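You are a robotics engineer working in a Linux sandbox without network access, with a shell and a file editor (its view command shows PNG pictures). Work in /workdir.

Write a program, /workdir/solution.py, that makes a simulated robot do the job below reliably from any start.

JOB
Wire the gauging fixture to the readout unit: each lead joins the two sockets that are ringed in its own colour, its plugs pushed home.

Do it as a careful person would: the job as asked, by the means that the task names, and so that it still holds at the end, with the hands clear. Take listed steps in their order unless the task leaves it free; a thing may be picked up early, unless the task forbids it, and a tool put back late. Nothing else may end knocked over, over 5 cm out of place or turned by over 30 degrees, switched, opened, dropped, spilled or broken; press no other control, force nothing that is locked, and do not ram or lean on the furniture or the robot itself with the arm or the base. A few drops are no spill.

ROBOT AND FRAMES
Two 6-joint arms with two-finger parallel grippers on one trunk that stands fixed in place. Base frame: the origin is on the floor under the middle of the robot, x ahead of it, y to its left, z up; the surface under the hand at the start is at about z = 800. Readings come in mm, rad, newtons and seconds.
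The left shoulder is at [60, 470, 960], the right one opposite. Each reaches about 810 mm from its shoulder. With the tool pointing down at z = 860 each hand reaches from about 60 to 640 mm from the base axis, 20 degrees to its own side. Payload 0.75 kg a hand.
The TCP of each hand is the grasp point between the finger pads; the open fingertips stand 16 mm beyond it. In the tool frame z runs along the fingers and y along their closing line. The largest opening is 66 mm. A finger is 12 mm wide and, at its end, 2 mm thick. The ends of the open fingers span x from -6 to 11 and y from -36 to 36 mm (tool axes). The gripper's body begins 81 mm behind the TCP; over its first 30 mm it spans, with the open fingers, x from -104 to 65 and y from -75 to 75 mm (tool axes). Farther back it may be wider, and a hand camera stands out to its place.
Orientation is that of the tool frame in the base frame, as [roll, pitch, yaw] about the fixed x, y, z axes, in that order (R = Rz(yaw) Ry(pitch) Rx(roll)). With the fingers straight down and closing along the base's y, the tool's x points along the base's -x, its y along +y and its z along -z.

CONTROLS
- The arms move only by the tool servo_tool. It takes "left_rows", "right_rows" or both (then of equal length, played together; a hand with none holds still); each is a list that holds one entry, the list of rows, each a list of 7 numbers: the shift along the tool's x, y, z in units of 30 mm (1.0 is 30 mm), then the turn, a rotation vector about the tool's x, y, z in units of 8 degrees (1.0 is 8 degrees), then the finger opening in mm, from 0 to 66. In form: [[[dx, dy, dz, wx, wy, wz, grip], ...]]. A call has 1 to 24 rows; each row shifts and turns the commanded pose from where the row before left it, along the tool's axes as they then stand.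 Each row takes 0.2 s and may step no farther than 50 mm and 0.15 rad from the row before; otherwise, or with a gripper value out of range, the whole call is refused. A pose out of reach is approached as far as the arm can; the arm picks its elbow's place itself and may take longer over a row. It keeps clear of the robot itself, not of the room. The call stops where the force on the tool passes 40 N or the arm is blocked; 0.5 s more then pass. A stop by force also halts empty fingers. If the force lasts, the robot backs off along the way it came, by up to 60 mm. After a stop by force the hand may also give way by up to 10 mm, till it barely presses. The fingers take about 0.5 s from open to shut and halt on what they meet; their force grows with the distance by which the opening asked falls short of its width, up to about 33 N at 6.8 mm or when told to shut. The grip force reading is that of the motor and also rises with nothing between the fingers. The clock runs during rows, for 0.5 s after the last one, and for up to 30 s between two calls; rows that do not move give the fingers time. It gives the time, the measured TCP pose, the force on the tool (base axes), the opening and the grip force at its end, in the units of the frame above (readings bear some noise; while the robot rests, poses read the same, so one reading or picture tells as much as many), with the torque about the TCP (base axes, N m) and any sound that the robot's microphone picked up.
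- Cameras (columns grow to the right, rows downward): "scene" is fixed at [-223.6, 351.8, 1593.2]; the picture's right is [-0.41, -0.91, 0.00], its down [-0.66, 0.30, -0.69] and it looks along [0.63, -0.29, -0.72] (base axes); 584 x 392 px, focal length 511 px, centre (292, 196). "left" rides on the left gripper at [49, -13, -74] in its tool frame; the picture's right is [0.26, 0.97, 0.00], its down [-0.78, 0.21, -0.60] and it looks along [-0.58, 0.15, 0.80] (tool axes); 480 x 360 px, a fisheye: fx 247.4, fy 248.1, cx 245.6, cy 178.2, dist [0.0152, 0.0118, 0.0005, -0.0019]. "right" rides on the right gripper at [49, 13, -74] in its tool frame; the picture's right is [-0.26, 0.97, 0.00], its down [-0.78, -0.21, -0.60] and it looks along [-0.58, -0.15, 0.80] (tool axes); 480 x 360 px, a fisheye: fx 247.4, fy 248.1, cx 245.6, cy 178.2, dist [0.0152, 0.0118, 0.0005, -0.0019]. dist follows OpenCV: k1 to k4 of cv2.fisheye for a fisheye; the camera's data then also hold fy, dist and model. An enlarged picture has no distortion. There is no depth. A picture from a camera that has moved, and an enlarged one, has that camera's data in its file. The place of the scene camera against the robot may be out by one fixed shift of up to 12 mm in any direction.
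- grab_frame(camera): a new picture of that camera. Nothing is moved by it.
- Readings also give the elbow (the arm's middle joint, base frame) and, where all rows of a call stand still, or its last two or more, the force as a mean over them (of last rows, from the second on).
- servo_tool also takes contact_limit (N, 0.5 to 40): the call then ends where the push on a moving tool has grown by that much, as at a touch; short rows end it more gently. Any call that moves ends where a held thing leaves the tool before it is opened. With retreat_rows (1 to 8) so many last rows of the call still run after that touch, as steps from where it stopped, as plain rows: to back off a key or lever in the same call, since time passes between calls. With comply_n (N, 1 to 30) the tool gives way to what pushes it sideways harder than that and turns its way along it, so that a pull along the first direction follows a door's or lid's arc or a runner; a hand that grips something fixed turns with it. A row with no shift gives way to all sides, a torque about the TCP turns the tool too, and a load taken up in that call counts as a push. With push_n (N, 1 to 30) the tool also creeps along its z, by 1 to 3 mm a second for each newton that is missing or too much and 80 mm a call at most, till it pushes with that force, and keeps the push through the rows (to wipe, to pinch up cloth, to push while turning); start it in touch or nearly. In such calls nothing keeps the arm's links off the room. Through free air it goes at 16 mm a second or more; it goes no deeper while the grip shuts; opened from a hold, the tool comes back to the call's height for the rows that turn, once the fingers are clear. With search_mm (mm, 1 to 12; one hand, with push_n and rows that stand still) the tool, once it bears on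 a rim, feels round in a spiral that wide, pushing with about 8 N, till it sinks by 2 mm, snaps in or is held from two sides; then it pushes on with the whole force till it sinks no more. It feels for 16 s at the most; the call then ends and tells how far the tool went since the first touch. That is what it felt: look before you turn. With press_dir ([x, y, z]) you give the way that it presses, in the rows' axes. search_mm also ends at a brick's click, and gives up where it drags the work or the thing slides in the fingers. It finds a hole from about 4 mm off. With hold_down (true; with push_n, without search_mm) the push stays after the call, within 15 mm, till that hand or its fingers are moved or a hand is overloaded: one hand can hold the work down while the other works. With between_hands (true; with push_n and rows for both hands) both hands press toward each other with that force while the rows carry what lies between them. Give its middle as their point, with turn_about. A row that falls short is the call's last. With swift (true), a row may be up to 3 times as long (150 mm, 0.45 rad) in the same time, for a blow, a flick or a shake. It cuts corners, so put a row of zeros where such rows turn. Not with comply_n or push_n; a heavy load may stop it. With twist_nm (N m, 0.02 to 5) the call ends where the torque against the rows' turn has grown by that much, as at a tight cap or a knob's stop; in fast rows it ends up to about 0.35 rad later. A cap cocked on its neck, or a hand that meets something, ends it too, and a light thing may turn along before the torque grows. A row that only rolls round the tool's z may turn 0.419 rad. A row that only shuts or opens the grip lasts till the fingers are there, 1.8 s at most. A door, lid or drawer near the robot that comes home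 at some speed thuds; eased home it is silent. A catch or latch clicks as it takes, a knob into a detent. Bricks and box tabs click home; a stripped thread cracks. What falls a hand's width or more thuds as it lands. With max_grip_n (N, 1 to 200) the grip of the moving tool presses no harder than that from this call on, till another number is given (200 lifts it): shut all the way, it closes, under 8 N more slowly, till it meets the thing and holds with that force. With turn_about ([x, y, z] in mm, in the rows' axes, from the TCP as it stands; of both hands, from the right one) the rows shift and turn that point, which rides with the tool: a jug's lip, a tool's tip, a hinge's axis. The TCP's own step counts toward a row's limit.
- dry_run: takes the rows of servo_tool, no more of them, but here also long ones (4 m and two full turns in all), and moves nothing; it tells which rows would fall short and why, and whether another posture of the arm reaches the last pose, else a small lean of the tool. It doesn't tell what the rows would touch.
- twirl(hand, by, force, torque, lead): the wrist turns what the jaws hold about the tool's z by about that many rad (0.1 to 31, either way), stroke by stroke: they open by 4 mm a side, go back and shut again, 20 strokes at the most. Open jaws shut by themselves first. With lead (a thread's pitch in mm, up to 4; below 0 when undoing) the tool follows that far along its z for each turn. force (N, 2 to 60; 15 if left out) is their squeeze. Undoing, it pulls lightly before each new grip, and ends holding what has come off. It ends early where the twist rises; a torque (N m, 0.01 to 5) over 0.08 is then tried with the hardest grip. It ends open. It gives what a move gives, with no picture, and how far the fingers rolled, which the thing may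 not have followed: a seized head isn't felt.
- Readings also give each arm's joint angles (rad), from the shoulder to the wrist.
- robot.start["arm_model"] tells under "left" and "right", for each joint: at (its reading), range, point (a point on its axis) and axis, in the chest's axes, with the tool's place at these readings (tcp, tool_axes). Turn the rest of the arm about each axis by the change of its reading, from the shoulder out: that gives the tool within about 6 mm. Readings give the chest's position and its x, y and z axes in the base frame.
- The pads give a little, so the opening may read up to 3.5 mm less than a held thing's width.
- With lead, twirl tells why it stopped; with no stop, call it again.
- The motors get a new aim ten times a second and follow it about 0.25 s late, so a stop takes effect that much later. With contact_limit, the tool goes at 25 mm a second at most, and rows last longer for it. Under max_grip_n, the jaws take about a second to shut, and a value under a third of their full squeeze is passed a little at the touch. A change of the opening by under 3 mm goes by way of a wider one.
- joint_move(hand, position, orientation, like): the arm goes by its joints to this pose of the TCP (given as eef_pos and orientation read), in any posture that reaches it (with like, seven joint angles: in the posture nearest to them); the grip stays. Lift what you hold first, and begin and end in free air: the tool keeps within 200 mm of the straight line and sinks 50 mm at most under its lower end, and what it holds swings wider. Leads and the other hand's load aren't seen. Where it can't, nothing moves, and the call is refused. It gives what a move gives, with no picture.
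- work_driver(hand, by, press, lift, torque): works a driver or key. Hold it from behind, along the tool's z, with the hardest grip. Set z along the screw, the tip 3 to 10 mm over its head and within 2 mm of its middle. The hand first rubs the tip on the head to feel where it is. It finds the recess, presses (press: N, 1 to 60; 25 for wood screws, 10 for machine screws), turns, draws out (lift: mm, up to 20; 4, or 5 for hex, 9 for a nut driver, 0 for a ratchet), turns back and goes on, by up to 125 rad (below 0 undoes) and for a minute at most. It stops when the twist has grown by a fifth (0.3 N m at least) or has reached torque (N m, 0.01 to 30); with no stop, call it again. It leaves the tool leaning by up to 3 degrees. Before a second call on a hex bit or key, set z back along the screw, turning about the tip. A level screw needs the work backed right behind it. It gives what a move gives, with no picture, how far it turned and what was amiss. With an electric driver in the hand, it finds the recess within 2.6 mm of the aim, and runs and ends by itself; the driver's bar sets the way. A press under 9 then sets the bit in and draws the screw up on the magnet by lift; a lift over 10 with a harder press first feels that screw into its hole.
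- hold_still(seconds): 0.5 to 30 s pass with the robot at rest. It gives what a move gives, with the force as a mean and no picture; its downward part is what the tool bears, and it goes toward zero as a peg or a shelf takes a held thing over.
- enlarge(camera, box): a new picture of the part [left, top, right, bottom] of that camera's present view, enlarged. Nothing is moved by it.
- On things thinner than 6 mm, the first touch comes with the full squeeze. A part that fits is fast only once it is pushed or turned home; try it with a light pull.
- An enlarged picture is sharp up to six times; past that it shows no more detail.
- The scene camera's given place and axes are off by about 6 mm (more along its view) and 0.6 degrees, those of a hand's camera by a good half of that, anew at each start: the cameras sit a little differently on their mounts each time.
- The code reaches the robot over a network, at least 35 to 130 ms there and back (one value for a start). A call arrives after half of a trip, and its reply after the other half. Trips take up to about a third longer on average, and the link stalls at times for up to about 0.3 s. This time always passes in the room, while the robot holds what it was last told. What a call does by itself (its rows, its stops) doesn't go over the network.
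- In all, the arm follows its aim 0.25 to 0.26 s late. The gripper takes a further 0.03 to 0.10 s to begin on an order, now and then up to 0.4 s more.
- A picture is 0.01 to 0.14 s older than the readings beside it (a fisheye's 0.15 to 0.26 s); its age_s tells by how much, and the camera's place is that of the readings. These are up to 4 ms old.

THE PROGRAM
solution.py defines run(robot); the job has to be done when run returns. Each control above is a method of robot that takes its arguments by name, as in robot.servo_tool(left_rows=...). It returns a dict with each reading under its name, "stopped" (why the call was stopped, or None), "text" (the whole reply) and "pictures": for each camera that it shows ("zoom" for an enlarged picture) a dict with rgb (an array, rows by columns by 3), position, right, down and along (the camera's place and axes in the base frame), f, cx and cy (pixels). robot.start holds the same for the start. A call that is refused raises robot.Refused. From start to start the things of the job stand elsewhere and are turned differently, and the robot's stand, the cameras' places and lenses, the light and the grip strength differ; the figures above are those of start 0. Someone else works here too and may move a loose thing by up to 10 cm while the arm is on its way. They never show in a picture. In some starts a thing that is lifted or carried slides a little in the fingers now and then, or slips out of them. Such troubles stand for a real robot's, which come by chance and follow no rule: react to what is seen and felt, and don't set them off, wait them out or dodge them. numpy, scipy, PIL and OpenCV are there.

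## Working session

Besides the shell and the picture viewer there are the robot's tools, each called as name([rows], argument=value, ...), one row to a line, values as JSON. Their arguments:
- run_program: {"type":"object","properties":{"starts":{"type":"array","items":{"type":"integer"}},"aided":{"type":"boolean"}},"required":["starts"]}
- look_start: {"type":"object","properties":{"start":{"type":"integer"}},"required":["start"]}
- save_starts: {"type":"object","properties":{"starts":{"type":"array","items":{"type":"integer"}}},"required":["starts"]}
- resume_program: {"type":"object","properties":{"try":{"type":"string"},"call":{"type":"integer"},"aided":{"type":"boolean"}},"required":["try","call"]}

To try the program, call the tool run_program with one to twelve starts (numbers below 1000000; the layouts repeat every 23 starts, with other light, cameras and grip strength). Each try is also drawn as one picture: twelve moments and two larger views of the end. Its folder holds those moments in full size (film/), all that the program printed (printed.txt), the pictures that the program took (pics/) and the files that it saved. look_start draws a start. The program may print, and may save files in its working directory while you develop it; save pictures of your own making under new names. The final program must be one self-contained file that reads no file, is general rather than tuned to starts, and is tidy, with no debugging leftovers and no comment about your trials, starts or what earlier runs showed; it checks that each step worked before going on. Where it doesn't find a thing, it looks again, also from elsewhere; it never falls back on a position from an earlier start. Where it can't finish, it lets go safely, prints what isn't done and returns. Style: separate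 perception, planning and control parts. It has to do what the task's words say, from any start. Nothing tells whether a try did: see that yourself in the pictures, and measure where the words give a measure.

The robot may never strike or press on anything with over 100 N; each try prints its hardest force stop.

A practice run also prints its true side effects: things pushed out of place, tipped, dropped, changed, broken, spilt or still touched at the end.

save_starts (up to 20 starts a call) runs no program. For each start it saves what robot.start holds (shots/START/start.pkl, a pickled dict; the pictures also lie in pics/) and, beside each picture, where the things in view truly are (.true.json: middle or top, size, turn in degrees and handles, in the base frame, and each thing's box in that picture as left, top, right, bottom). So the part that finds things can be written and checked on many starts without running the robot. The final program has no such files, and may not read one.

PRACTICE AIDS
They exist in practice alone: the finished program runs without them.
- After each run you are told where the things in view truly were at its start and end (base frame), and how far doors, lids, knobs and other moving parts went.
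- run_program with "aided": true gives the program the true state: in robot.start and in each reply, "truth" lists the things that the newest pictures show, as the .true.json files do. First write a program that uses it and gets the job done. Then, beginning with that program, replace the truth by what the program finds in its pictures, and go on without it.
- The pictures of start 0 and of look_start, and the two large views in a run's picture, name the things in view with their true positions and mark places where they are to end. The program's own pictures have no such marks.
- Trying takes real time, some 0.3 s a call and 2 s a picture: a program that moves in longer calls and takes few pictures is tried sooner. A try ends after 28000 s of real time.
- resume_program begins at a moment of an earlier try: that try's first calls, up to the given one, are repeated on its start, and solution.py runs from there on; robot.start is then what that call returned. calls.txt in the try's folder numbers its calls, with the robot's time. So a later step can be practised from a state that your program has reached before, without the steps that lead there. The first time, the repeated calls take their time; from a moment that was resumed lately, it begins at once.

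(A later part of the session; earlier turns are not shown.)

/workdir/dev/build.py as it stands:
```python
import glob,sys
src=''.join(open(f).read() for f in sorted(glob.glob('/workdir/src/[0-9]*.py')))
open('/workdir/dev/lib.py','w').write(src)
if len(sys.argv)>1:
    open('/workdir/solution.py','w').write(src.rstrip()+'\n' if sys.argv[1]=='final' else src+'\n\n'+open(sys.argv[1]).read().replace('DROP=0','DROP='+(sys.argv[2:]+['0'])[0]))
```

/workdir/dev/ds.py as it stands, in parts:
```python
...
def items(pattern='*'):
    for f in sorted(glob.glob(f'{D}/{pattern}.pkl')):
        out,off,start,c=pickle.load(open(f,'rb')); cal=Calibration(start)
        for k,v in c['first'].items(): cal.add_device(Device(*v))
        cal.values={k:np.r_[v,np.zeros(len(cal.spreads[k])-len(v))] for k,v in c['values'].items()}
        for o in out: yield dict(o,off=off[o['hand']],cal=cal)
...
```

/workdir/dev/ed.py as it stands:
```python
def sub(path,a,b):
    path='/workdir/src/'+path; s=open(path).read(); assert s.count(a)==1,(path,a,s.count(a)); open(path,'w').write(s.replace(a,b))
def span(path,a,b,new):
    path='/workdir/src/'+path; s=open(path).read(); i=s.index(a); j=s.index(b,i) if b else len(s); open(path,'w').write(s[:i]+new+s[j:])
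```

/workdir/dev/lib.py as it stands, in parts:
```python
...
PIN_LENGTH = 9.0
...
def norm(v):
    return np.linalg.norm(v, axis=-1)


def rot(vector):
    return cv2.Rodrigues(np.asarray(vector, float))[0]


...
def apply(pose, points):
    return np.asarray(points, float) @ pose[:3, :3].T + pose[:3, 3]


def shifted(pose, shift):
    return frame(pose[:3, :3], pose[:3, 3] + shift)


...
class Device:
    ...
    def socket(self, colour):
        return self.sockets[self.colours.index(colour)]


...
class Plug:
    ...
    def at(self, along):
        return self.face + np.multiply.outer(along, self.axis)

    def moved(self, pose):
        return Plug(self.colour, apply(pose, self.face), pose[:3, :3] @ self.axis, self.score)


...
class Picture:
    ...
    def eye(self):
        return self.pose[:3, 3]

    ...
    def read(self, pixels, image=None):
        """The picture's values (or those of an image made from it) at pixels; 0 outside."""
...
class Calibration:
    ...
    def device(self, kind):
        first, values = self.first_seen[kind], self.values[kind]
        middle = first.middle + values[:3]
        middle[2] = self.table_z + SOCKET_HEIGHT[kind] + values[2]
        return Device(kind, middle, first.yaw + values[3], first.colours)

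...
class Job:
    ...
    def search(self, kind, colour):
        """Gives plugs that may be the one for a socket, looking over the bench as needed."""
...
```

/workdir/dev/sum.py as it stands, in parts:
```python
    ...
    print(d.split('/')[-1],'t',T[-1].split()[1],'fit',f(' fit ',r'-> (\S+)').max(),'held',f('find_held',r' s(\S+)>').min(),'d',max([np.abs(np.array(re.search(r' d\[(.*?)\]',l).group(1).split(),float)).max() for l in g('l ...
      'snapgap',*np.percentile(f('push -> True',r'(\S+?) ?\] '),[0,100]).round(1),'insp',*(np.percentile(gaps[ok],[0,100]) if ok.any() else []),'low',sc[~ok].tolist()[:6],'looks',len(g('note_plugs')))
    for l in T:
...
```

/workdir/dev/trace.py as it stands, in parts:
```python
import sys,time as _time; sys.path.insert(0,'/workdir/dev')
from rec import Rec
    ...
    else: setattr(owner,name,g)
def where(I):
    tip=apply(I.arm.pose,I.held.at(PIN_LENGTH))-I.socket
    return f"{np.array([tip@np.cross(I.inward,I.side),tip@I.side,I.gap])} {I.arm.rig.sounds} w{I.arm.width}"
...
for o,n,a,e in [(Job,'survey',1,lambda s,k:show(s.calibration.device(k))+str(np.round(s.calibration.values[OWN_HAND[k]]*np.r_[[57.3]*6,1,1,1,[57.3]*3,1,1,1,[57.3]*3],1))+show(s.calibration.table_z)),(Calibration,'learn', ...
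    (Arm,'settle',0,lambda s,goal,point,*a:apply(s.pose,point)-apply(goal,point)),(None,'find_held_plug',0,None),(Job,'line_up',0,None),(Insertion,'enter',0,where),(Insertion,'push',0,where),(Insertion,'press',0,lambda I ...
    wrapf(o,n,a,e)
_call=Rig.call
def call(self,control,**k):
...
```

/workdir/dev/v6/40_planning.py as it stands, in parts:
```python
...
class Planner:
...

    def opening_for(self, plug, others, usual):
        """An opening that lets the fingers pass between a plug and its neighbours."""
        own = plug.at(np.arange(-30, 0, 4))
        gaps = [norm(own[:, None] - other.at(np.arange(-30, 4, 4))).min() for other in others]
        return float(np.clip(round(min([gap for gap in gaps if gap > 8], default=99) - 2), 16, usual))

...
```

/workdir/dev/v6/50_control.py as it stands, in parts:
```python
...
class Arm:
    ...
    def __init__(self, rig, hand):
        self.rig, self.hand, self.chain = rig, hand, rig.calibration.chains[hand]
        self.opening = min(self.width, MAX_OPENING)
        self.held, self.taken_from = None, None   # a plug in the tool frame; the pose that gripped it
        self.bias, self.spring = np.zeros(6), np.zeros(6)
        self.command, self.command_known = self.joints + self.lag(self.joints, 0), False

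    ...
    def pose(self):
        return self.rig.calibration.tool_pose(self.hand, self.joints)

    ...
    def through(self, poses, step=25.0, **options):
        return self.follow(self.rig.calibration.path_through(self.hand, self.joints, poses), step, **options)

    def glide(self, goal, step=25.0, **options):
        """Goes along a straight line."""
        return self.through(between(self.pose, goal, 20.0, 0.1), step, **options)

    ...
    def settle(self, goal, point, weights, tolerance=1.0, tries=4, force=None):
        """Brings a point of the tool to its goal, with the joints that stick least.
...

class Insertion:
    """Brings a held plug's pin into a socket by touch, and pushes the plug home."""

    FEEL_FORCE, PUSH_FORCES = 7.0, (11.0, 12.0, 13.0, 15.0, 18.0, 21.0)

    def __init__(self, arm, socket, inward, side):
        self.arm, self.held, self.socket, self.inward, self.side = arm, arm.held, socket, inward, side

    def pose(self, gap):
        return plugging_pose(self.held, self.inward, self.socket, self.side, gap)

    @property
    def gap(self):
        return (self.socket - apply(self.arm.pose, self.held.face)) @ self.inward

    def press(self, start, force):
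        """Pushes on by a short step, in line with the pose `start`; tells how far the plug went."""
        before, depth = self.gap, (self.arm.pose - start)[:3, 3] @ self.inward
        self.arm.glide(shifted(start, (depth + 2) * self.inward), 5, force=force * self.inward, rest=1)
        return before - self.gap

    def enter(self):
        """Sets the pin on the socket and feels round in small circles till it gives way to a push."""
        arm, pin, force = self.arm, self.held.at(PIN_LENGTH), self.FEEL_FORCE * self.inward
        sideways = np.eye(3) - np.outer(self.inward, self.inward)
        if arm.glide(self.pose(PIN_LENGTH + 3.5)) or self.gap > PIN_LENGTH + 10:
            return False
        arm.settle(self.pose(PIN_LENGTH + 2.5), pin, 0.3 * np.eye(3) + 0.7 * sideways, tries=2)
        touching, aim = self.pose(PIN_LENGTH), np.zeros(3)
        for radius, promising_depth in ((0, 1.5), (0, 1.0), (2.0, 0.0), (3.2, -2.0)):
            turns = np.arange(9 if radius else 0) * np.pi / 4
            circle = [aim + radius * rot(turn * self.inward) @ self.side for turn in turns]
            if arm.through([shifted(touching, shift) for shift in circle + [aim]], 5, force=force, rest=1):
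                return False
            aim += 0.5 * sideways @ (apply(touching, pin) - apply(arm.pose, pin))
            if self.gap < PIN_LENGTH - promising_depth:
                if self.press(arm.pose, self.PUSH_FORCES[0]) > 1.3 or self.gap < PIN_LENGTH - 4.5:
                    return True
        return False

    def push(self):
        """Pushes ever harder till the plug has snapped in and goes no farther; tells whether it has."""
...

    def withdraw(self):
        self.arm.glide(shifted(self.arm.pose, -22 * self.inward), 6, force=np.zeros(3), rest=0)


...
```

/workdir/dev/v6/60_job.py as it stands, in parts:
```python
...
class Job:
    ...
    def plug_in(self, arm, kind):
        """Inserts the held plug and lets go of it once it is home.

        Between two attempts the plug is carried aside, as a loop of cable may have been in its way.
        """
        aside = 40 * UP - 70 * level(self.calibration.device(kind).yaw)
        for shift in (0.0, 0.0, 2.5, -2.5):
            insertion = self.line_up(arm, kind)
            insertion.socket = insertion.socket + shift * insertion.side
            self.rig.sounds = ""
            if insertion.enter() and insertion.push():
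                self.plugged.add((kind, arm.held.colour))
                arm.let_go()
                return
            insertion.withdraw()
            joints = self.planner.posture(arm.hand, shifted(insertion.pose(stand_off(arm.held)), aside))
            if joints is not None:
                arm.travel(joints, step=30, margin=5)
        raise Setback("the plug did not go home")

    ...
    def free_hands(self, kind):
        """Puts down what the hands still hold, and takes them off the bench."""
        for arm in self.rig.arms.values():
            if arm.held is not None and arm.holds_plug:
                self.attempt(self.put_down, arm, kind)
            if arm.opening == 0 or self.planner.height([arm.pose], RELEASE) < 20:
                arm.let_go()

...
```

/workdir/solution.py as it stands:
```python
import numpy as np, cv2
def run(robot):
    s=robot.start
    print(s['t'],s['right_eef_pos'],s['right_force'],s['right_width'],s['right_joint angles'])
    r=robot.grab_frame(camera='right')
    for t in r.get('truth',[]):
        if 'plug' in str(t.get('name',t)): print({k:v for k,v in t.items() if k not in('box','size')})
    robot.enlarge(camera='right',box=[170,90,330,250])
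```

resume_program(try="036_start1009", call=139, aided=true)

```text
start 1009: the program ran to its end; ended at 309 s after 2 calls; force stops 0; side effects: green lead b is still touched; picture: runs/038_start1009/film.png
truly, at the start (base frame, mm): green lead middle [282.0, 33.0, 802.0]; green plug middle [259.0, 278.0, 806.0], turned 4.0 degrees; green plug middle [292.0, -206.0, 806.0], turned 166.0 degrees; red lead middle [285.0, 119.0, 803.0]; red plug middle [284.0, 363.0, 806.0], turned -1.0 degrees; red plug middle [265.0, -123.0, 806.0], turned 174.0 degrees; blue lead middle [325.0, 120.0, 803.0]; blue plug middle [321.0, 369.0, 806.0], turned 0.0 degrees; blue plug middle [321.0, -129.0, 806.0], turned 179.0 degrees; yellow lead middle [371.0, 134.0, 803.0]; yellow plug middle [367.0, 378.0, 806.0], turned 0.0 degrees; yellow plug middle [367.0, -110.0, 806.0], turned 180.0 degrees; dial arm middle [588.0, 316.0, 925.0], turned to -0.0 degrees (shut 0.0, open 100.0); drill bush middle [334.0, -240.0, 815.0], turned -90.0 degrees; drill bush middle [370.0, -240.0, 815.0], turned -90.0 degrees; drill bush middle [406.0, -240.0, 815.0], turned -90.0 degrees
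truly, at the end (base frame, mm): green lead middle [286.0, 69.0, 808.0]; green plug middle [260.0, 286.0, 807.0], turned -13.0 degrees; green plug middle [373.0, -75.0, 829.0], turned -98.0 degrees; red lead middle [294.0, 129.0, 809.0]; red plug middle [282.0, 364.0, 807.0], turned 1.0 degrees; red plug middle [378.0, -35.0, 829.0], turned -92.0 degrees; blue lead middle [325.0, 120.0, 802.0]; blue plug middle [321.0, 369.0, 806.0], turned 0.0 degrees; blue plug middle [324.0, -129.0, 807.0], turned 178.0 degrees; yellow lead middle [359.0, 164.0, 809.0]; yellow plug middle [358.0, 384.0, 807.0], turned 8.0 degrees; yellow plug middle [378.0, 45.0, 830.0], turned 97.0 degrees; drill bush middle [370.0, -240.0, 815.0], turned -90.0 degrees; drill bush middle [334.0, -240.0, 815.0], turned -90.0 degrees; drill bush middle [406.0, -240.0, 815.0], turned -90.0 degrees; drill bush middle [370.0, -276.0, 815.0], turned -90.0 degrees
truly, parts that move: dial arm turns from 0 (shut) to 100 (open) degrees: -0 at the start, -0 to -0 on the way, -0 at the end; right bench drawer slides from 0 (shut) to 340 (open) mm: 0 at the start, 0 to 0 on the way, 0 at the end
309.0 [357.7, -72.4, 838.2] [-13.5, -7.2, -0.2] 11.7 [1.124, 0.527, 0.0, 1.696, -0.742, 0.798, -1.564]
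{'name': 'green plug', 'centre': [260.0, 286.0, 807.0], 'yaw': -13.0, 'tilt': 90, 'foot_top_z': [800.0, 813.0]}
{'name': 'green plug', 'centre': [373.0, -75.0, 829.0], 'yaw': -98.0, 'tilt': 92, 'foot_top_z': [821.0, 838.0]}
{'name': 'red plug', 'centre': [282.0, 364.0, 807.0], 'yaw': 1.0, 'tilt': 90, 'foot_top_z': [797.0, 816.0]}
{'name': 'red plug', 'centre': [378.0, -35.0, 829.0], 'yaw': -92.0, 'tilt': 92, 'foot_top_z': [820.0, 839.0]}
{'name': 'blue plug', 'centre': [321.0, 369.0, 806.0], 'yaw': 0.0, 'tilt': 90, 'foot_top_z': [799.0, 814.0]}
{'name': 'blue plug', 'centre': [324.0, -129.0, 807.0], 'yaw': 178.0, 'tilt': 90, 'foot_top_z': [800.0, 814.0]}
{'name': 'yellow plug', 'centre': [358.0, 384.0, 807.0], 'yaw': 8.0, 'tilt': 90, 'foot_top_z': [799.0, 814.0]}
{'name': 'yellow plug', 'centre': [378.0, 45.0, 830.0], 'yaw': 97.0, 'tilt': 91, 'foot_top_z': [822.0, 838.0]}
```

```bash
cd /workdir; python dev/build.py final; cat > /tmp/st.py <<'EOF'
import glob,re,numpy as np,collections
rows=[]
for d in sorted(glob.glob('/workdir/runs/0[23]*')):
    if d.split('/')[-1][:3]<'025': continue
    try: T=open(d+'/my.txt').read().splitlines()
    except: continue
    cur=None
    for l in T:
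        if 'line_up -> ' in l: cur=dict(run=d.split('/')[-1],n=l.split()[0],kind='R' if re.search(r'side\[.*, (1\.0|0\.9\d|0\.8\d)\]',l) else 'F',p=[],enter=None,push=None); rows.append(cur)
        m=re.search(r'press -> (\S+) F(\S+) \[\s*(\S+)\s+(\S+)\s+(\S+?)\s*\] (\w*)',l)
        if m and cur: cur['p'].append((float(m[2]),float(m[1]),float(m[5]),'snap' in m[6]))
        m=re.search(r'(enter|push) -> (\w+) \[\s*(\S+)\s+(\S+)\s+(\S+?)\s*\]',l)
        if m and cur: cur[m[1]]=(m[2]=='True',float(m[5]))
print(len(rows))
for k in 'RF':
    ok=[r for r in rows if r['kind']==k and r['push'] and r['push'][0]]
    print(k,len(ok),'snap force',sorted(collections.Counter(next((p[0] for p in r['p'] if p[3]),0) for r in ok).items()))
    print(' n of test presses',sorted(collections.Counter(sum(p[0]==11 for p in r['p']) for r in ok).items()))
    last=[( [p for p in r['p'] if p[0]==11][-1], r['push'][1]) for r in ok if any(p[0]==11 for p in r['p'])]
    a=np.array([(p[1],p[2],p[2]-h) for p,h in last if not p[3]])
    print(' unsnapped entered: travel',np.percentile(a[:,0],[0,5,25,50,75,100]).round(1),'gap',np.percentile(a[:,1],[0,25,50,75,95,100]).round(1),'rel',np.percentile(a[:,2],[0,25,50,75,95,100]).round(1),len(a))
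print('multi or failed:')
for r in rows:
    if sum(p[0]==11 for p in r['p'])>1 or not(r['push'] and r['push'][0]): print(r['run'][:3],r['run'][9:],r['n'],r['kind'],' '.join(f"{int(p[0])}:{p[1]:.1f}@{p[2]}{'*'*p[3]}" for p in r['p']),r['enter'],r['push'])
EOF
python /tmp/st.py | cut -c1-190
```

```text
457
R 222 snap force [(0, 116), (11.0, 8), (12.0, 49), (13.0, 30), (15.0, 16), (18.0, 2), (21.0, 1)]
 n of test presses [(0, 116), (1, 104), (2, 1), (3, 1)]
 unsnapped entered: travel [0.4 1.4 1.9 2.3 2.8 4.8] gap [0.5 3.1 3.9 5.  5.9 6.3] rel [1.9 4.1 4.4 4.8 5.7 8.8] 98
F 222 snap force [(0, 120), (11.0, 90), (12.0, 12)]
 n of test presses [(0, 120), (1, 99), (2, 3)]
 unsnapped entered: travel [1.8 2.9 4.  4.3 4.6 6.3] gap [0.2 1.6 2.3 3.3 3.9 4.1] rel [ 1.7  2.7  3.4  4.1  9.1 14.4] 12
multi or failed:
025 312 148 R  (True, 6.3) (False, 1.7)
026 464 319 F  (False, 21.7) None
026 464 323 F  (False, 44.7) None
026 464 327 F  (False, 61.6) None
026 468 121 R  (False, 11.5) None
027 487 75 R  (True, 7.3) (False, 1.0)
027 496 126 R  (True, 7.0) (False, 0.5)
030 487 349 F 11:0.4@6.5 11:6.9@-1.8* 12:0.3@-2.1* (True, -1.8) (True, -2.1)
030 487 371 F 11:0.1@6.7 11:6.2@-2.1* 12:0.3@-2.3* (True, -2.1) (True, -2.3)
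030 495 79 R 11:1.6@4.1 12:0.6@3.5 13:0.2@3.3 15:0.0@3.3 18:0.1@3.2 21:0.5@2.7 (True, 4.1) (False, 3.3)
030 495 95 R 11:0.5@6.0 11:0.3@5.5 11:0.5@5.0 (False, 5.0) None
031 487 567 F 11:0.7@6.2 11:5.6@-2.0* 12:0.2@-2.2* (True, -2.0) (True, -2.0)
033 590 178 F 11:1.5@4.7 12:0.6@4.1 13:0.3@3.8 15:0.1@3.7 18:0.2@3.5 21:0.5@3.0 (True, 4.7) (False, 3.0)
033 590 196 F  (False, 41.3) None
034 704 78 R 11:1.1@5.5 11:0.5@5.0 11:0.4@4.6 (False, 4.6) None
034 705 78 R 11:1.0@5.4 11:0.5@4.8 11:0.4@4.2 12:3.2@1.0* 13:0.6@0.4* (True, 4.2) (True, 0.5)
034 705 178 R 11:1.2@6.1 11:0.6@5.2 11:0.4@5.2 (False, 5.2) None
034 705 280 R 11:0.5@7.3 11:1.4@5.9 12:0.7@5.2 13:0.4@4.8 15:3.4@1.4* 18:1.0@0.4* 21:0.1@0.3* (True, 5.9) (True, 0.6)
```

```bash
cd /workdir; cat > /tmp/e.py <<'EOF'
import sys; sys.path.insert(0,'/workdir/dev')
from ed import *
span('50_control.py','class Insertion:','    def __init__(self, arm, socket','''class Insertion:
    """Brings a held plug's pin into a socket by touch, and pushes the plug home."""

    FEEL_FORCE, PUSH_FORCES = 7.0, (11.0, 12.0, 13.0, 15.0, 18.0, 21.0, 24.0)

    # Each round: the radius to feel in, how deep the pin must then seem, the hardest push without a snap.
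    ROUNDS = ((0, 1.5, 15.0), (0, 1.0, 18.0), (2.0, 0.0, 18.0), (3.2, -2.0, 21.0))

''')
span('50_control.py','    def enter(self):','    def withdraw','''    def push(self, limit):
        """Pushes ever harder till the plug has snapped in and goes no farther; tells whether it has."""
        arm, heard = self.arm, self.arm.rig.heard
        self.press(arm.pose, self.PUSH_FORCES[0])
        start = arm.pose
        for force in self.PUSH_FORCES[1:]:
            halted = self.press(start, force) < 0.7 or self.gap < -2
            skidded = norm(np.cross((arm.pose - start)[:3, 3], self.inward)) > 3
            if skidded or (halted if heard("snap") else force >= limit):
                break
        arm.glide(arm.pose, force=np.zeros(3), rest=1)
        return heard("snap") and not heard("pop")

    def enter(self):
        """Sets the pin on the socket and feels round in small circles till a push takes the plug home."""
        arm, pin, force = self.arm, self.held.at(PIN_LENGTH), self.FEEL_FORCE * self.inward
        sideways = np.eye(3) - np.outer(self.inward, self.inward)
        if arm.glide(self.pose(PIN_LENGTH + 3.5)) or self.gap > PIN_LENGTH + 10:
            return False
        arm.settle(self.pose(PIN_LENGTH + 2.5), pin, 0.3 * np.eye(3) + 0.7 * sideways, tries=2)
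        touching, aim = self.pose(PIN_LENGTH), np.zeros(3)
        for radius, depth, limit in self.ROUNDS:
            arm.rig.sounds = ""
            turns = np.arange(9 if radius else 0) * np.pi / 4
            circle = [aim + radius * rot(turn * self.inward) @ self.side for turn in turns]
            if arm.through([shifted(touching, shift) for shift in circle + [aim]], 5, force=force, rest=1):
                return False
            aim += 0.5 * sideways @ (apply(touching, pin) - apply(arm.pose, pin))
            if self.gap < PIN_LENGTH - depth and self.push(limit):
                return True
        return False

''')
sub('60_job.py','''            self.rig.sounds = ""
            if insertion.enter() and insertion.push():
''','''            if insertion.enter():
''')
EOF
python /tmp/e.py; python dev/build.py; sed -i "s/(Insertion,'push',0,where)/(Insertion,'push',1,where)/; s/^_call=Rig.call/_wire=Job.wire\ndef wire(self):\n    try: _wire(self)\n    except Exception: traceback.print_exc(file=LOG); raise\nJob.wire=wire\n_call=Rig.call/" dev/trace.py; sed -i "s/f('push -> True'/f('enter -> True'/" dev/sum.py; python dev/build.py dev/trace.py; python -c "
import ast;ast.parse(open('/workdir/solution.py').read())"; for n in 1012 1013 1014 1015 1016 1017 1018 1019 1020 1021 1022; do echo -n "$n:$((n%23)) "; done
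```

```text
1012:0 1013:1 1014:2 1015:3 1016:4 1017:5 1018:6 1019:7 1020:8 1021:9 1022:10 
```

run_program(starts=[1009,705,495,590,487,704])

```text
start 1009: the program ran to its end; ended at 215 s after 89 calls; force stops 0; side effects: none; picture: runs/039_start1009/film.png
truly, at the start (base frame, mm): green lead middle [282.0, 33.0, 802.0]; green plug middle [259.0, 278.0, 806.0], turned 4.0 degrees; green plug middle [292.0, -206.0, 806.0], turned 166.0 degrees; red lead middle [285.0, 119.0, 803.0]; red plug middle [284.0, 363.0, 806.0], turned -1.0 degrees; red plug middle [265.0, -123.0, 806.0], turned 174.0 degrees; blue lead middle [325.0, 120.0, 803.0]; blue plug middle [321.0, 369.0, 806.0], turned 0.0 degrees; blue plug middle [321.0, -129.0, 806.0], turned 179.0 degrees; yellow lead middle [371.0, 134.0, 803.0]; yellow plug middle [367.0, 378.0, 806.0], turned 0.0 degrees; yellow plug middle [367.0, -110.0, 806.0], turned 180.0 degrees; dial arm middle [588.0, 316.0, 925.0], turned to -0.0 degrees (shut 0.0, open 100.0); drill bush middle [334.0, -240.0, 815.0], turned -90.0 degrees; drill bush middle [370.0, -240.0, 815.0], turned -90.0 degrees; drill bush middle [406.0, -240.0, 815.0], turned -90.0 degrees
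truly, at the end (base frame, mm): green lead middle [282.0, 33.0, 802.0]; green plug middle [259.0, 278.0, 806.0], turned 4.0 degrees; green plug middle [292.0, -206.0, 806.0], turned 166.0 degrees; red lead middle [285.0, 119.0, 803.0]; red plug middle [284.0, 363.0, 806.0], turned -1.0 degrees; red plug middle [265.0, -123.0, 806.0], turned 174.0 degrees; blue lead middle [325.0, 120.0, 803.0]; blue plug middle [321.0, 369.0, 806.0], turned 0.0 degrees; blue plug middle [321.0, -129.0, 806.0], turned 179.0 degrees; yellow lead middle [359.0, 162.0, 810.0]; yellow plug middle [356.0, 383.0, 807.0], turned 11.0 degrees; yellow plug middle [376.0, 44.0, 831.0], turned 78.0 degrees; shaft blank middle [274.0, -480.0, 819.0], turned 90.0 degrees; bush plate middle [338.0, -480.0, 806.0], turned -88.0 degrees; vee block middle [332.0, -685.0, 815.0], turned -12.0 degrees; 8 mm GO ring gauge middle [535.0, 515.0, 805.0], turned -103.0 degrees
truly, parts that move: dial arm turns from 0 (shut) to 100 (open) degrees: -0 at the start, -0 to -0 on the way, -0 at the end; dial needle turns from 0 (shut) to 576 (open) degrees: -0.1 at the start, -0.1 to -0.1 on the way, -0.1 at the end; dial plunger slides from 0 (shut) to 8 (open) mm: -0 at the start, -0 to -0 on the way, -0 at the end
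Stopped: where() takes 1 positional argument but 2 were given
put down: a move was stopped: stopped in row 4 (right hand): the held thing left the tool; the commanded pose is now the measured one
Not done: yellow at the readout, blue at the readout, red at the readout, green at the readout, blue at the fixture, green at the fixture, yellow at the fixture, red at the fixture

start 705: the program ran to its end; ended at 209 s after 92 calls; force stops 0; side effects: none; picture: runs/039_start705/film.png
truly, at the start (base frame, mm): green lead middle [320.0, 129.0, 802.0]; green plug middle [321.0, 378.0, 806.0], turned -1.0 degrees; green plug middle [311.0, -120.0, 806.0], turned 179.0 degrees; red lead middle [338.0, 56.0, 803.0]; red plug middle [336.0, 300.0, 806.0], turned 0.0 degrees; red plug middle [333.0, -188.0, 806.0], turned 180.0 degrees; blue lead middle [375.0, 70.0, 803.0]; blue plug middle [371.0, 319.0, 806.0], turned 0.0 degrees; blue plug middle [371.0, -179.0, 806.0], turned 180.0 degrees; yellow lead middle [416.0, 64.0, 803.0]; yellow plug middle [407.0, 308.0, 806.0], turned 1.0 degrees; yellow plug middle [417.0, -180.0, 806.0], turned -179.0 degrees; drill bush middle [384.0, -290.0, 815.0], turned -90.0 degrees; drill bush middle [420.0, -290.0, 815.0], turned -90.0 degrees; drill bush middle [384.0, -326.0, 815.0], turned -90.0 degrees; drill bush middle [456.0, -290.0, 815.0], turned -90.0 degrees
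truly, at the end (base frame, mm): green lead middle [320.0, 129.0, 802.0]; green plug middle [321.0, 378.0, 806.0], turned -1.0 degrees; green plug middle [311.0, -120.0, 806.0], turned 179.0 degrees; red lead middle [338.0, 56.0, 803.0]; red plug middle [336.0, 300.0, 806.0], turned 0.0 degrees; red plug middle [333.0, -188.0, 806.0], turned 180.0 degrees; blue lead middle [375.0, 70.0, 803.0]; blue plug middle [371.0, 319.0, 806.0], turned 0.0 degrees; blue plug middle [371.0, -179.0, 806.0], turned 180.0 degrees; yellow lead middle [415.0, 95.0, 808.0]; yellow plug middle [398.0, 312.0, 807.0], turned 7.0 degrees; yellow plug middle [425.0, -5.0, 831.0], turned 80.0 degrees; shaft blank middle [324.0, -530.0, 819.0], turned 90.0 degrees; bush plate middle [388.0, -530.0, 806.0], turned -88.0 degrees; drill bush middle [384.0, -326.0, 815.0], turned -90.0 degrees; thumb nut middle [323.0, -330.0, 807.0], turned -90.0 degrees
truly, parts that move: dial needle turns from 0 (shut) to 576 (open) degrees: -0.1 at the start, -0.1 to -0.1 on the way, -0.1 at the end; dial arm turns from 0 (shut) to 100 (open) degrees: -0 at the start, -0 to -0 on the way, -0 at the end; dial plunger slides from 0 (shut) to 8 (open) mm: -0 at the start, -0 to -0 on the way, -0 at the end
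Stopped: where() takes 1 positional argument but 2 were given
put down: a move was stopped: stopped in row 5 (right hand): the held thing left the tool; the commanded pose is now the measured one
Not done: yellow at the readout, blue at the readout, red at the readout, green at the readout, blue at the fixture, green at the fixture, yellow at the fixture, red at the fixture

start 495: the program ran to its end; ended at 221 s after 93 calls; force stops 1, the hardest at 40 N; side effects: none; picture: runs/039_start495/film.png
truly, at the start (base frame, mm): green lead middle [304.0, -31.0, 802.0]; green plug middle [295.0, 218.0, 806.0], turned 1.0 degrees; green plug middle [305.0, -279.0, 806.0], turned -179.0 degrees; red lead middle [342.0, -18.0, 803.0]; red plug middle [335.0, 226.0, 806.0], turned 1.0 degrees; red plug middle [341.0, -261.0, 806.0], turned -179.0 degrees; blue lead middle [362.0, -128.0, 803.0]; blue plug middle [376.0, 121.0, 806.0], turned -4.0 degrees; blue plug middle [340.0, -375.0, 806.0], turned 176.0 degrees; yellow lead middle [395.0, -48.0, 803.0]; yellow plug middle [406.0, 196.0, 806.0], turned -4.0 degrees; yellow plug middle [376.0, -290.0, 806.0], turned 176.0 degrees; dial arm middle [638.0, 166.0, 925.0], turned to -0.0 degrees (shut 0.0, open 100.0); drill bush middle [384.0, -390.0, 815.0], turned -90.0 degrees; drill bush middle [420.0, -390.0, 815.0], turned -90.0 degrees; drill bush middle [384.0, -426.0, 815.0], turned -90.0 degrees
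truly, at the end (base frame, mm): green lead middle [304.0, -31.0, 802.0]; green plug middle [295.0, 218.0, 806.0], turned 1.0 degrees; green plug middle [305.0, -279.0, 806.0], turned -179.0 degrees; red lead middle [342.0, -18.0, 803.0]; red plug middle [335.0, 226.0, 806.0], turned 1.0 degrees; red plug middle [341.0, -261.0, 806.0], turned -179.0 degrees; blue lead middle [362.0, -128.0, 803.0]; blue plug middle [376.0, 121.0, 806.0], turned -4.0 degrees; blue plug middle [340.0, -375.0, 806.0], turned 176.0 degrees; yellow lead middle [401.0, -15.0, 809.0]; yellow plug middle [414.0, 197.0, 807.0], turned 180.0 degrees; yellow plug middle [425.0, -105.0, 831.0], turned -80.0 degrees; drill bush middle [384.0, -426.0, 815.0], turned -90.0 degrees; thumb nut middle [323.0, -430.0, 807.0], turned -90.0 degrees; drill bush middle [420.0, -426.0, 815.0], turned -90.0 degrees; drill bush middle [384.0, -390.0, 815.0], turned -90.0 degrees
truly, parts that move: dial arm turns from 0 (shut) to 100 (open) degrees: -0 at the start, -0 to -0 on the way, -0 at the end; dial needle turns from 0 (shut) to 576 (open) degrees: -0.1 at the start, -0.1 to -0.1 on the way, -0.1 at the end; dial plunger slides from 0 (shut) to 8 (open) mm: -0 at the start, -0 to -0 on the way, -0 at the end
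Stopped: where() takes 1 positional argument but 2 were given
put down: a move was stopped: stopped in row 4 (right hand): the force on the tool passed its limit at 40 N (the readings are from after the stop); the commanded pose is now the measured one
Not done: yellow at the readout, blue at the readout, red at the readout, green at the readout, blue at the fixture, green at the fixture, yellow at the fixture, red at the fixture

start 590: the program ran to its end; ended at 220 s after 95 calls; force stops 0; side effects: none; picture: runs/039_start590/film.png
truly, at the start (base frame, mm): green lead middle [320.0, 129.0, 802.0]; green plug middle [322.0, 378.0, 806.0], turned -1.0 degrees; green plug middle [311.0, -120.0, 806.0], turned 179.0 degrees; red lead middle [338.0, 56.0, 803.0]; red plug middle [336.0, 299.0, 806.0], turned 0.0 degrees; red plug middle [333.0, -188.0, 806.0], turned 180.0 degrees; blue lead middle [375.0, 70.0, 803.0]; blue plug middle [371.0, 319.0, 806.0], turned 0.0 degrees; blue plug middle [371.0, -179.0, 806.0], turned 180.0 degrees; yellow lead middle [416.0, 64.0, 803.0]; yellow plug middle [407.0, 308.0, 806.0], turned 1.0 degrees; yellow plug middle [417.0, -180.0, 806.0], turned -179.0 degrees; drill bush middle [384.0, -290.0, 815.0], turned -90.0 degrees; drill bush middle [420.0, -290.0, 815.0], turned -90.0 degrees; drill bush middle [456.0, -290.0, 815.0], turned -90.0 degrees; drill bush middle [384.0, -326.0, 815.0], turned -90.0 degrees
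truly, at the end (base frame, mm): green lead middle [320.0, 129.0, 802.0]; green plug middle [322.0, 378.0, 806.0], turned -1.0 degrees; green plug middle [311.0, -120.0, 806.0], turned 179.0 degrees; red lead middle [338.0, 56.0, 803.0]; red plug middle [336.0, 299.0, 806.0], turned 0.0 degrees; red plug middle [333.0, -188.0, 806.0], turned 180.0 degrees; blue lead middle [375.0, 70.0, 803.0]; blue plug middle [371.0, 319.0, 806.0], turned 0.0 degrees; blue plug middle [371.0, -179.0, 806.0], turned 180.0 degrees; yellow lead middle [404.0, 92.0, 807.0]; yellow plug middle [400.0, 312.0, 807.0], turned -1.0 degrees; yellow plug middle [425.0, -6.0, 831.0], turned 85.0 degrees; shaft blank middle [324.0, -530.0, 819.0], turned 90.0 degrees; bush plate middle [388.0, -530.0, 806.0], turned -89.0 degrees; drill bush middle [384.0, -326.0, 815.0], turned -90.0 degrees; thumb nut middle [323.0, -330.0, 807.0], turned -90.0 degrees
truly, parts that move: dial arm turns from 0 (shut) to 100 (open) degrees: -0 at the start, -0 to -0 on the way, -0 at the end; dial needle turns from 0 (shut) to 576 (open) degrees: -0.1 at the start, -0.1 to -0.1 on the way, -0.1 at the end; dial plunger slides from 0 (shut) to 8 (open) mm: -0 at the start, -0 to -0 on the way, -0 at the end
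Stopped: where() takes 1 positional argument but 2 were given
put down: a move was stopped: stopped in row 6 (right hand): the held thing left the tool; the commanded pose is now the measured one
Not done: yellow at the readout, blue at the readout, red at the readout, green at the readout, blue at the fixture, green at the fixture, yellow at the fixture, red at the fixture

start 487: the program ran to its end; ended at 205 s after 91 calls; force stops 0; side effects: none; picture: runs/039_start487/film.png
truly, at the start (base frame, mm): green lead middle [363.0, 123.0, 802.0]; green plug middle [362.0, 372.0, 806.0], turned -1.0 degrees; green plug middle [356.0, -125.0, 806.0], turned 179.0 degrees; red lead middle [398.0, 226.0, 797.0]; red plug middle [474.0, 444.0, 807.0], turned -8.0 degrees; red plug middle [296.0, 93.0, 701.0], turned 137.0 degrees; blue lead middle [409.0, 97.0, 802.0]; blue plug middle [408.0, 342.0, 806.0], turned -6.0 degrees; blue plug middle [419.0, -147.0, 806.0], turned 177.0 degrees; yellow lead middle [403.0, 37.0, 805.0]; yellow plug middle [383.0, 269.0, 807.0], turned 15.0 degrees; yellow plug middle [364.0, -202.0, 806.0], turned 170.0 degrees; drill bush middle [434.0, -240.0, 815.0], turned -90.0 degrees; thumb nut middle [373.0, -280.0, 807.0], turned -90.0 degrees; drill bush middle [470.0, -240.0, 815.0], turned -90.0 degrees; drill bush middle [434.0, -276.0, 815.0], turned -90.0 degrees
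truly, at the end (base frame, mm): green lead middle [363.0, 123.0, 802.0]; green plug middle [362.0, 372.0, 806.0], turned -1.0 degrees; green plug middle [356.0, -125.0, 806.0], turned 179.0 degrees; red lead middle [384.0, 231.0, 792.0]; red plug middle [474.0, 444.0, 807.0], turned -9.0 degrees; blue lead middle [408.0, 97.0, 802.0]; blue plug middle [408.0, 342.0, 807.0], turned -6.0 degrees; blue plug middle [419.0, -147.0, 806.0], turned 177.0 degrees; yellow lead middle [442.0, 108.0, 818.0]; yellow plug middle [388.0, 288.0, 807.0], turned -147.0 degrees; yellow plug middle [475.0, 45.0, 830.0], turned -91.0 degrees; shaft blank middle [374.0, -480.0, 819.0], turned 90.0 degrees; bush plate middle [438.0, -480.0, 806.0], turned -88.0 degrees; vee block middle [432.0, -685.0, 815.0], turned -12.0 degrees; thumb nut middle [373.0, -280.0, 807.0], turned -90.0 degrees; drill bush middle [434.0, -276.0, 815.0], turned -90.0 degrees
truly, parts that move: dial needle turns from 0 (shut) to 576 (open) degrees: -0.1 at the start, -0.1 to -0.1 on the way, -0.1 at the end; dial plunger slides from 0 (shut) to 8 (open) mm: -0 at the start, -0 to -0 on the way, -0 at the end; dial arm turns from 0 (shut) to 100 (open) degrees: -0 at the start, -0 to -0 on the way, -0 at the end
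Stopped: where() takes 1 positional argument but 2 were given
put down: a move was stopped: stopped in row 6 (right hand): the held thing left the tool; the commanded pose is now the measured one
Not done: yellow at the readout, blue at the readout, red at the readout, green at the readout, blue at the fixture, green at the fixture, yellow at the fixture, red at the fixture

start 704: the program ran to its end; ended at 210 s after 92 calls; force stops 0; side effects: none; picture: runs/039_start704/film.png
truly, at the start (base frame, mm): green lead middle [304.0, -51.0, 802.0]; green plug middle [295.0, 198.0, 806.0], turned 1.0 degrees; green plug middle [305.0, -299.0, 806.0], turned -179.0 degrees; red lead middle [345.0, -30.0, 803.0]; red plug middle [342.0, 214.0, 806.0], turned 0.0 degrees; red plug middle [342.0, -274.0, 806.0], turned 180.0 degrees; blue lead middle [375.0, -30.0, 803.0]; blue plug middle [371.0, 219.0, 806.0], turned 0.0 degrees; blue plug middle [371.0, -279.0, 806.0], turned 180.0 degrees; yellow lead middle [415.0, -28.0, 803.0]; yellow plug middle [409.0, 216.0, 806.0], turned 1.0 degrees; yellow plug middle [413.0, -272.0, 806.0], turned -180.0 degrees; drill bush middle [384.0, -390.0, 815.0], turned -90.0 degrees; drill bush middle [420.0, -390.0, 815.0], turned -90.0 degrees; drill bush middle [456.0, -390.0, 815.0], turned -90.0 degrees; drill bush middle [384.0, -426.0, 815.0], turned -90.0 degrees
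truly, at the end (base frame, mm): green lead middle [304.0, -51.0, 802.0]; green plug middle [295.0, 198.0, 806.0], turned 1.0 degrees; green plug middle [305.0, -299.0, 806.0], turned -179.0 degrees; red lead middle [345.0, -30.0, 803.0]; red plug middle [342.0, 214.0, 806.0], turned 0.0 degrees; red plug middle [342.0, -274.0, 806.0], turned 180.0 degrees; blue lead middle [375.0, -30.0, 803.0]; blue plug middle [371.0, 219.0, 806.0], turned 0.0 degrees; blue plug middle [371.0, -279.0, 806.0], turned 180.0 degrees; yellow lead middle [405.0, -3.0, 807.0]; yellow plug middle [402.0, 218.0, 807.0], turned -1.0 degrees; yellow plug middle [426.0, -106.0, 831.0], turned 85.0 degrees; drill bush middle [384.0, -426.0, 815.0], turned -90.0 degrees; thumb nut middle [323.0, -430.0, 807.0], turned -90.0 degrees; drill bush middle [420.0, -426.0, 815.0], turned -90.0 degrees; drill bush middle [384.0, -390.0, 815.0], turned -90.0 degrees
truly, parts that move: dial needle turns from 0 (shut) to 576 (open) degrees: -0.1 at the start, -0.1 to -0.1 on the way, -0.1 at the end; dial plunger slides from 0 (shut) to 8 (open) mm: -0 at the start, -0 to -0 on the way, -0 at the end; dial arm turns from 0 (shut) to 100 (open) degrees: -0 at the start, -0 to -0 on the way, -0 at the end
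Stopped: where() takes 1 positional argument but 2 were given
put down: a move was stopped: stopped in row 5 (right hand): the held thing left the tool; the commanded pose is now the measured one
Not done: yellow at the readout, blue at the readout, red at the readout, green at the readout, blue at the fixture, green at the fixture, yellow at the fixture, red at the fixture
```

```bash
cd /workdir; cat > /tmp/e.py <<'EOF'
import sys; sys.path.insert(0,'/workdir/dev')
from ed import *
sub('40_planning.py','''    def opening_for(self''','''    def is_socketed(self, plug):
        """Tells whether a plug's pin is in a socket."""
        sockets = [self.calibration.device(kind).sockets for kind in self.calibration.first_seen]
        return norm(np.array(sockets) - plug.face).min() < PIN_LENGTH

    def opening_for(self''')
sub('60_job.py','''        """Puts down what the hands still hold, and takes them off the bench."""
        for arm in self.rig.arms.values():
            if arm.held is not None and arm.holds_plug:
''','''        """Puts down what the hands still hold, or leaves it in its socket, and takes them off the bench."""
        for arm in self.rig.arms.values():
            if arm.held is not None and arm.holds_plug and not self.planner.is_socketed(arm.held.moved(arm.pose)):
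''')
EOF
python /tmp/e.py; python dev/build.py; sed -i "s/^def where(I):/def where(I,*a):/" dev/trace.py; python dev/build.py dev/trace.py
```

```text
(no output)
```

run_program(starts=[1009])

```text
start 1009: the program ran to its end; ended at 473 s after 234 calls; force stops 0; side effects: none; picture: runs/040_start1009/film.png
truly, at the start (base frame, mm): green lead middle [282.0, 33.0, 802.0]; green plug middle [259.0, 278.0, 806.0], turned 4.0 degrees; green plug middle [292.0, -206.0, 806.0], turned 166.0 degrees; red lead middle [285.0, 119.0, 803.0]; red plug middle [284.0, 363.0, 806.0], turned -1.0 degrees; red plug middle [265.0, -123.0, 806.0], turned 174.0 degrees; blue lead middle [325.0, 120.0, 803.0]; blue plug middle [321.0, 369.0, 806.0], turned 0.0 degrees; blue plug middle [321.0, -129.0, 806.0], turned 179.0 degrees; yellow lead middle [371.0, 134.0, 803.0]; yellow plug middle [367.0, 378.0, 806.0], turned 0.0 degrees; yellow plug middle [367.0, -110.0, 806.0], turned 180.0 degrees; dial arm middle [588.0, 316.0, 925.0], turned to -0.0 degrees (shut 0.0, open 100.0); drill bush middle [334.0, -240.0, 815.0], turned -90.0 degrees; drill bush middle [370.0, -240.0, 815.0], turned -90.0 degrees; drill bush middle [406.0, -240.0, 815.0], turned -90.0 degrees
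truly, at the end (base frame, mm): green lead middle [377.0, 75.0, 870.0]; green plug middle [428.0, 235.0, 881.0], turned -56.0 degrees; green plug middle [378.0, -75.0, 830.0], turned -87.0 degrees; red lead middle [380.0, 135.0, 882.0]; red plug middle [428.0, 315.0, 881.0], turned -37.0 degrees; red plug middle [378.0, -34.0, 830.0], turned -91.0 degrees; blue lead middle [365.0, 74.0, 854.0]; blue plug middle [428.0, 195.0, 881.0], turned 48.0 degrees; blue plug middle [378.0, 5.0, 830.0], turned -89.0 degrees; yellow lead middle [397.0, 134.0, 872.0]; yellow plug middle [428.0, 275.0, 881.0], turned 31.0 degrees; yellow plug middle [378.0, 45.0, 830.0], turned 94.0 degrees; shaft blank middle [274.0, -480.0, 819.0], turned 90.0 degrees; bush plate middle [338.0, -480.0, 806.0], turned -88.0 degrees; vee block middle [332.0, -685.0, 815.0], turned -12.0 degrees; 8 mm GO ring gauge middle [535.0, 515.0, 805.0], turned -103.0 degrees
truly, parts that move: dial arm turns from 0 (shut) to 100 (open) degrees: -0 at the start, -0 to -0 on the way, -0 at the end; dial needle turns from 0 (shut) to 576 (open) degrees: -0.1 at the start, -0.1 to -0.1 on the way, -0.1 at the end; dial plunger slides from 0 (shut) to 8 (open) mm: -0 at the start, -0 to -0 on the way, -0 at the end
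All four leads are connected.
```

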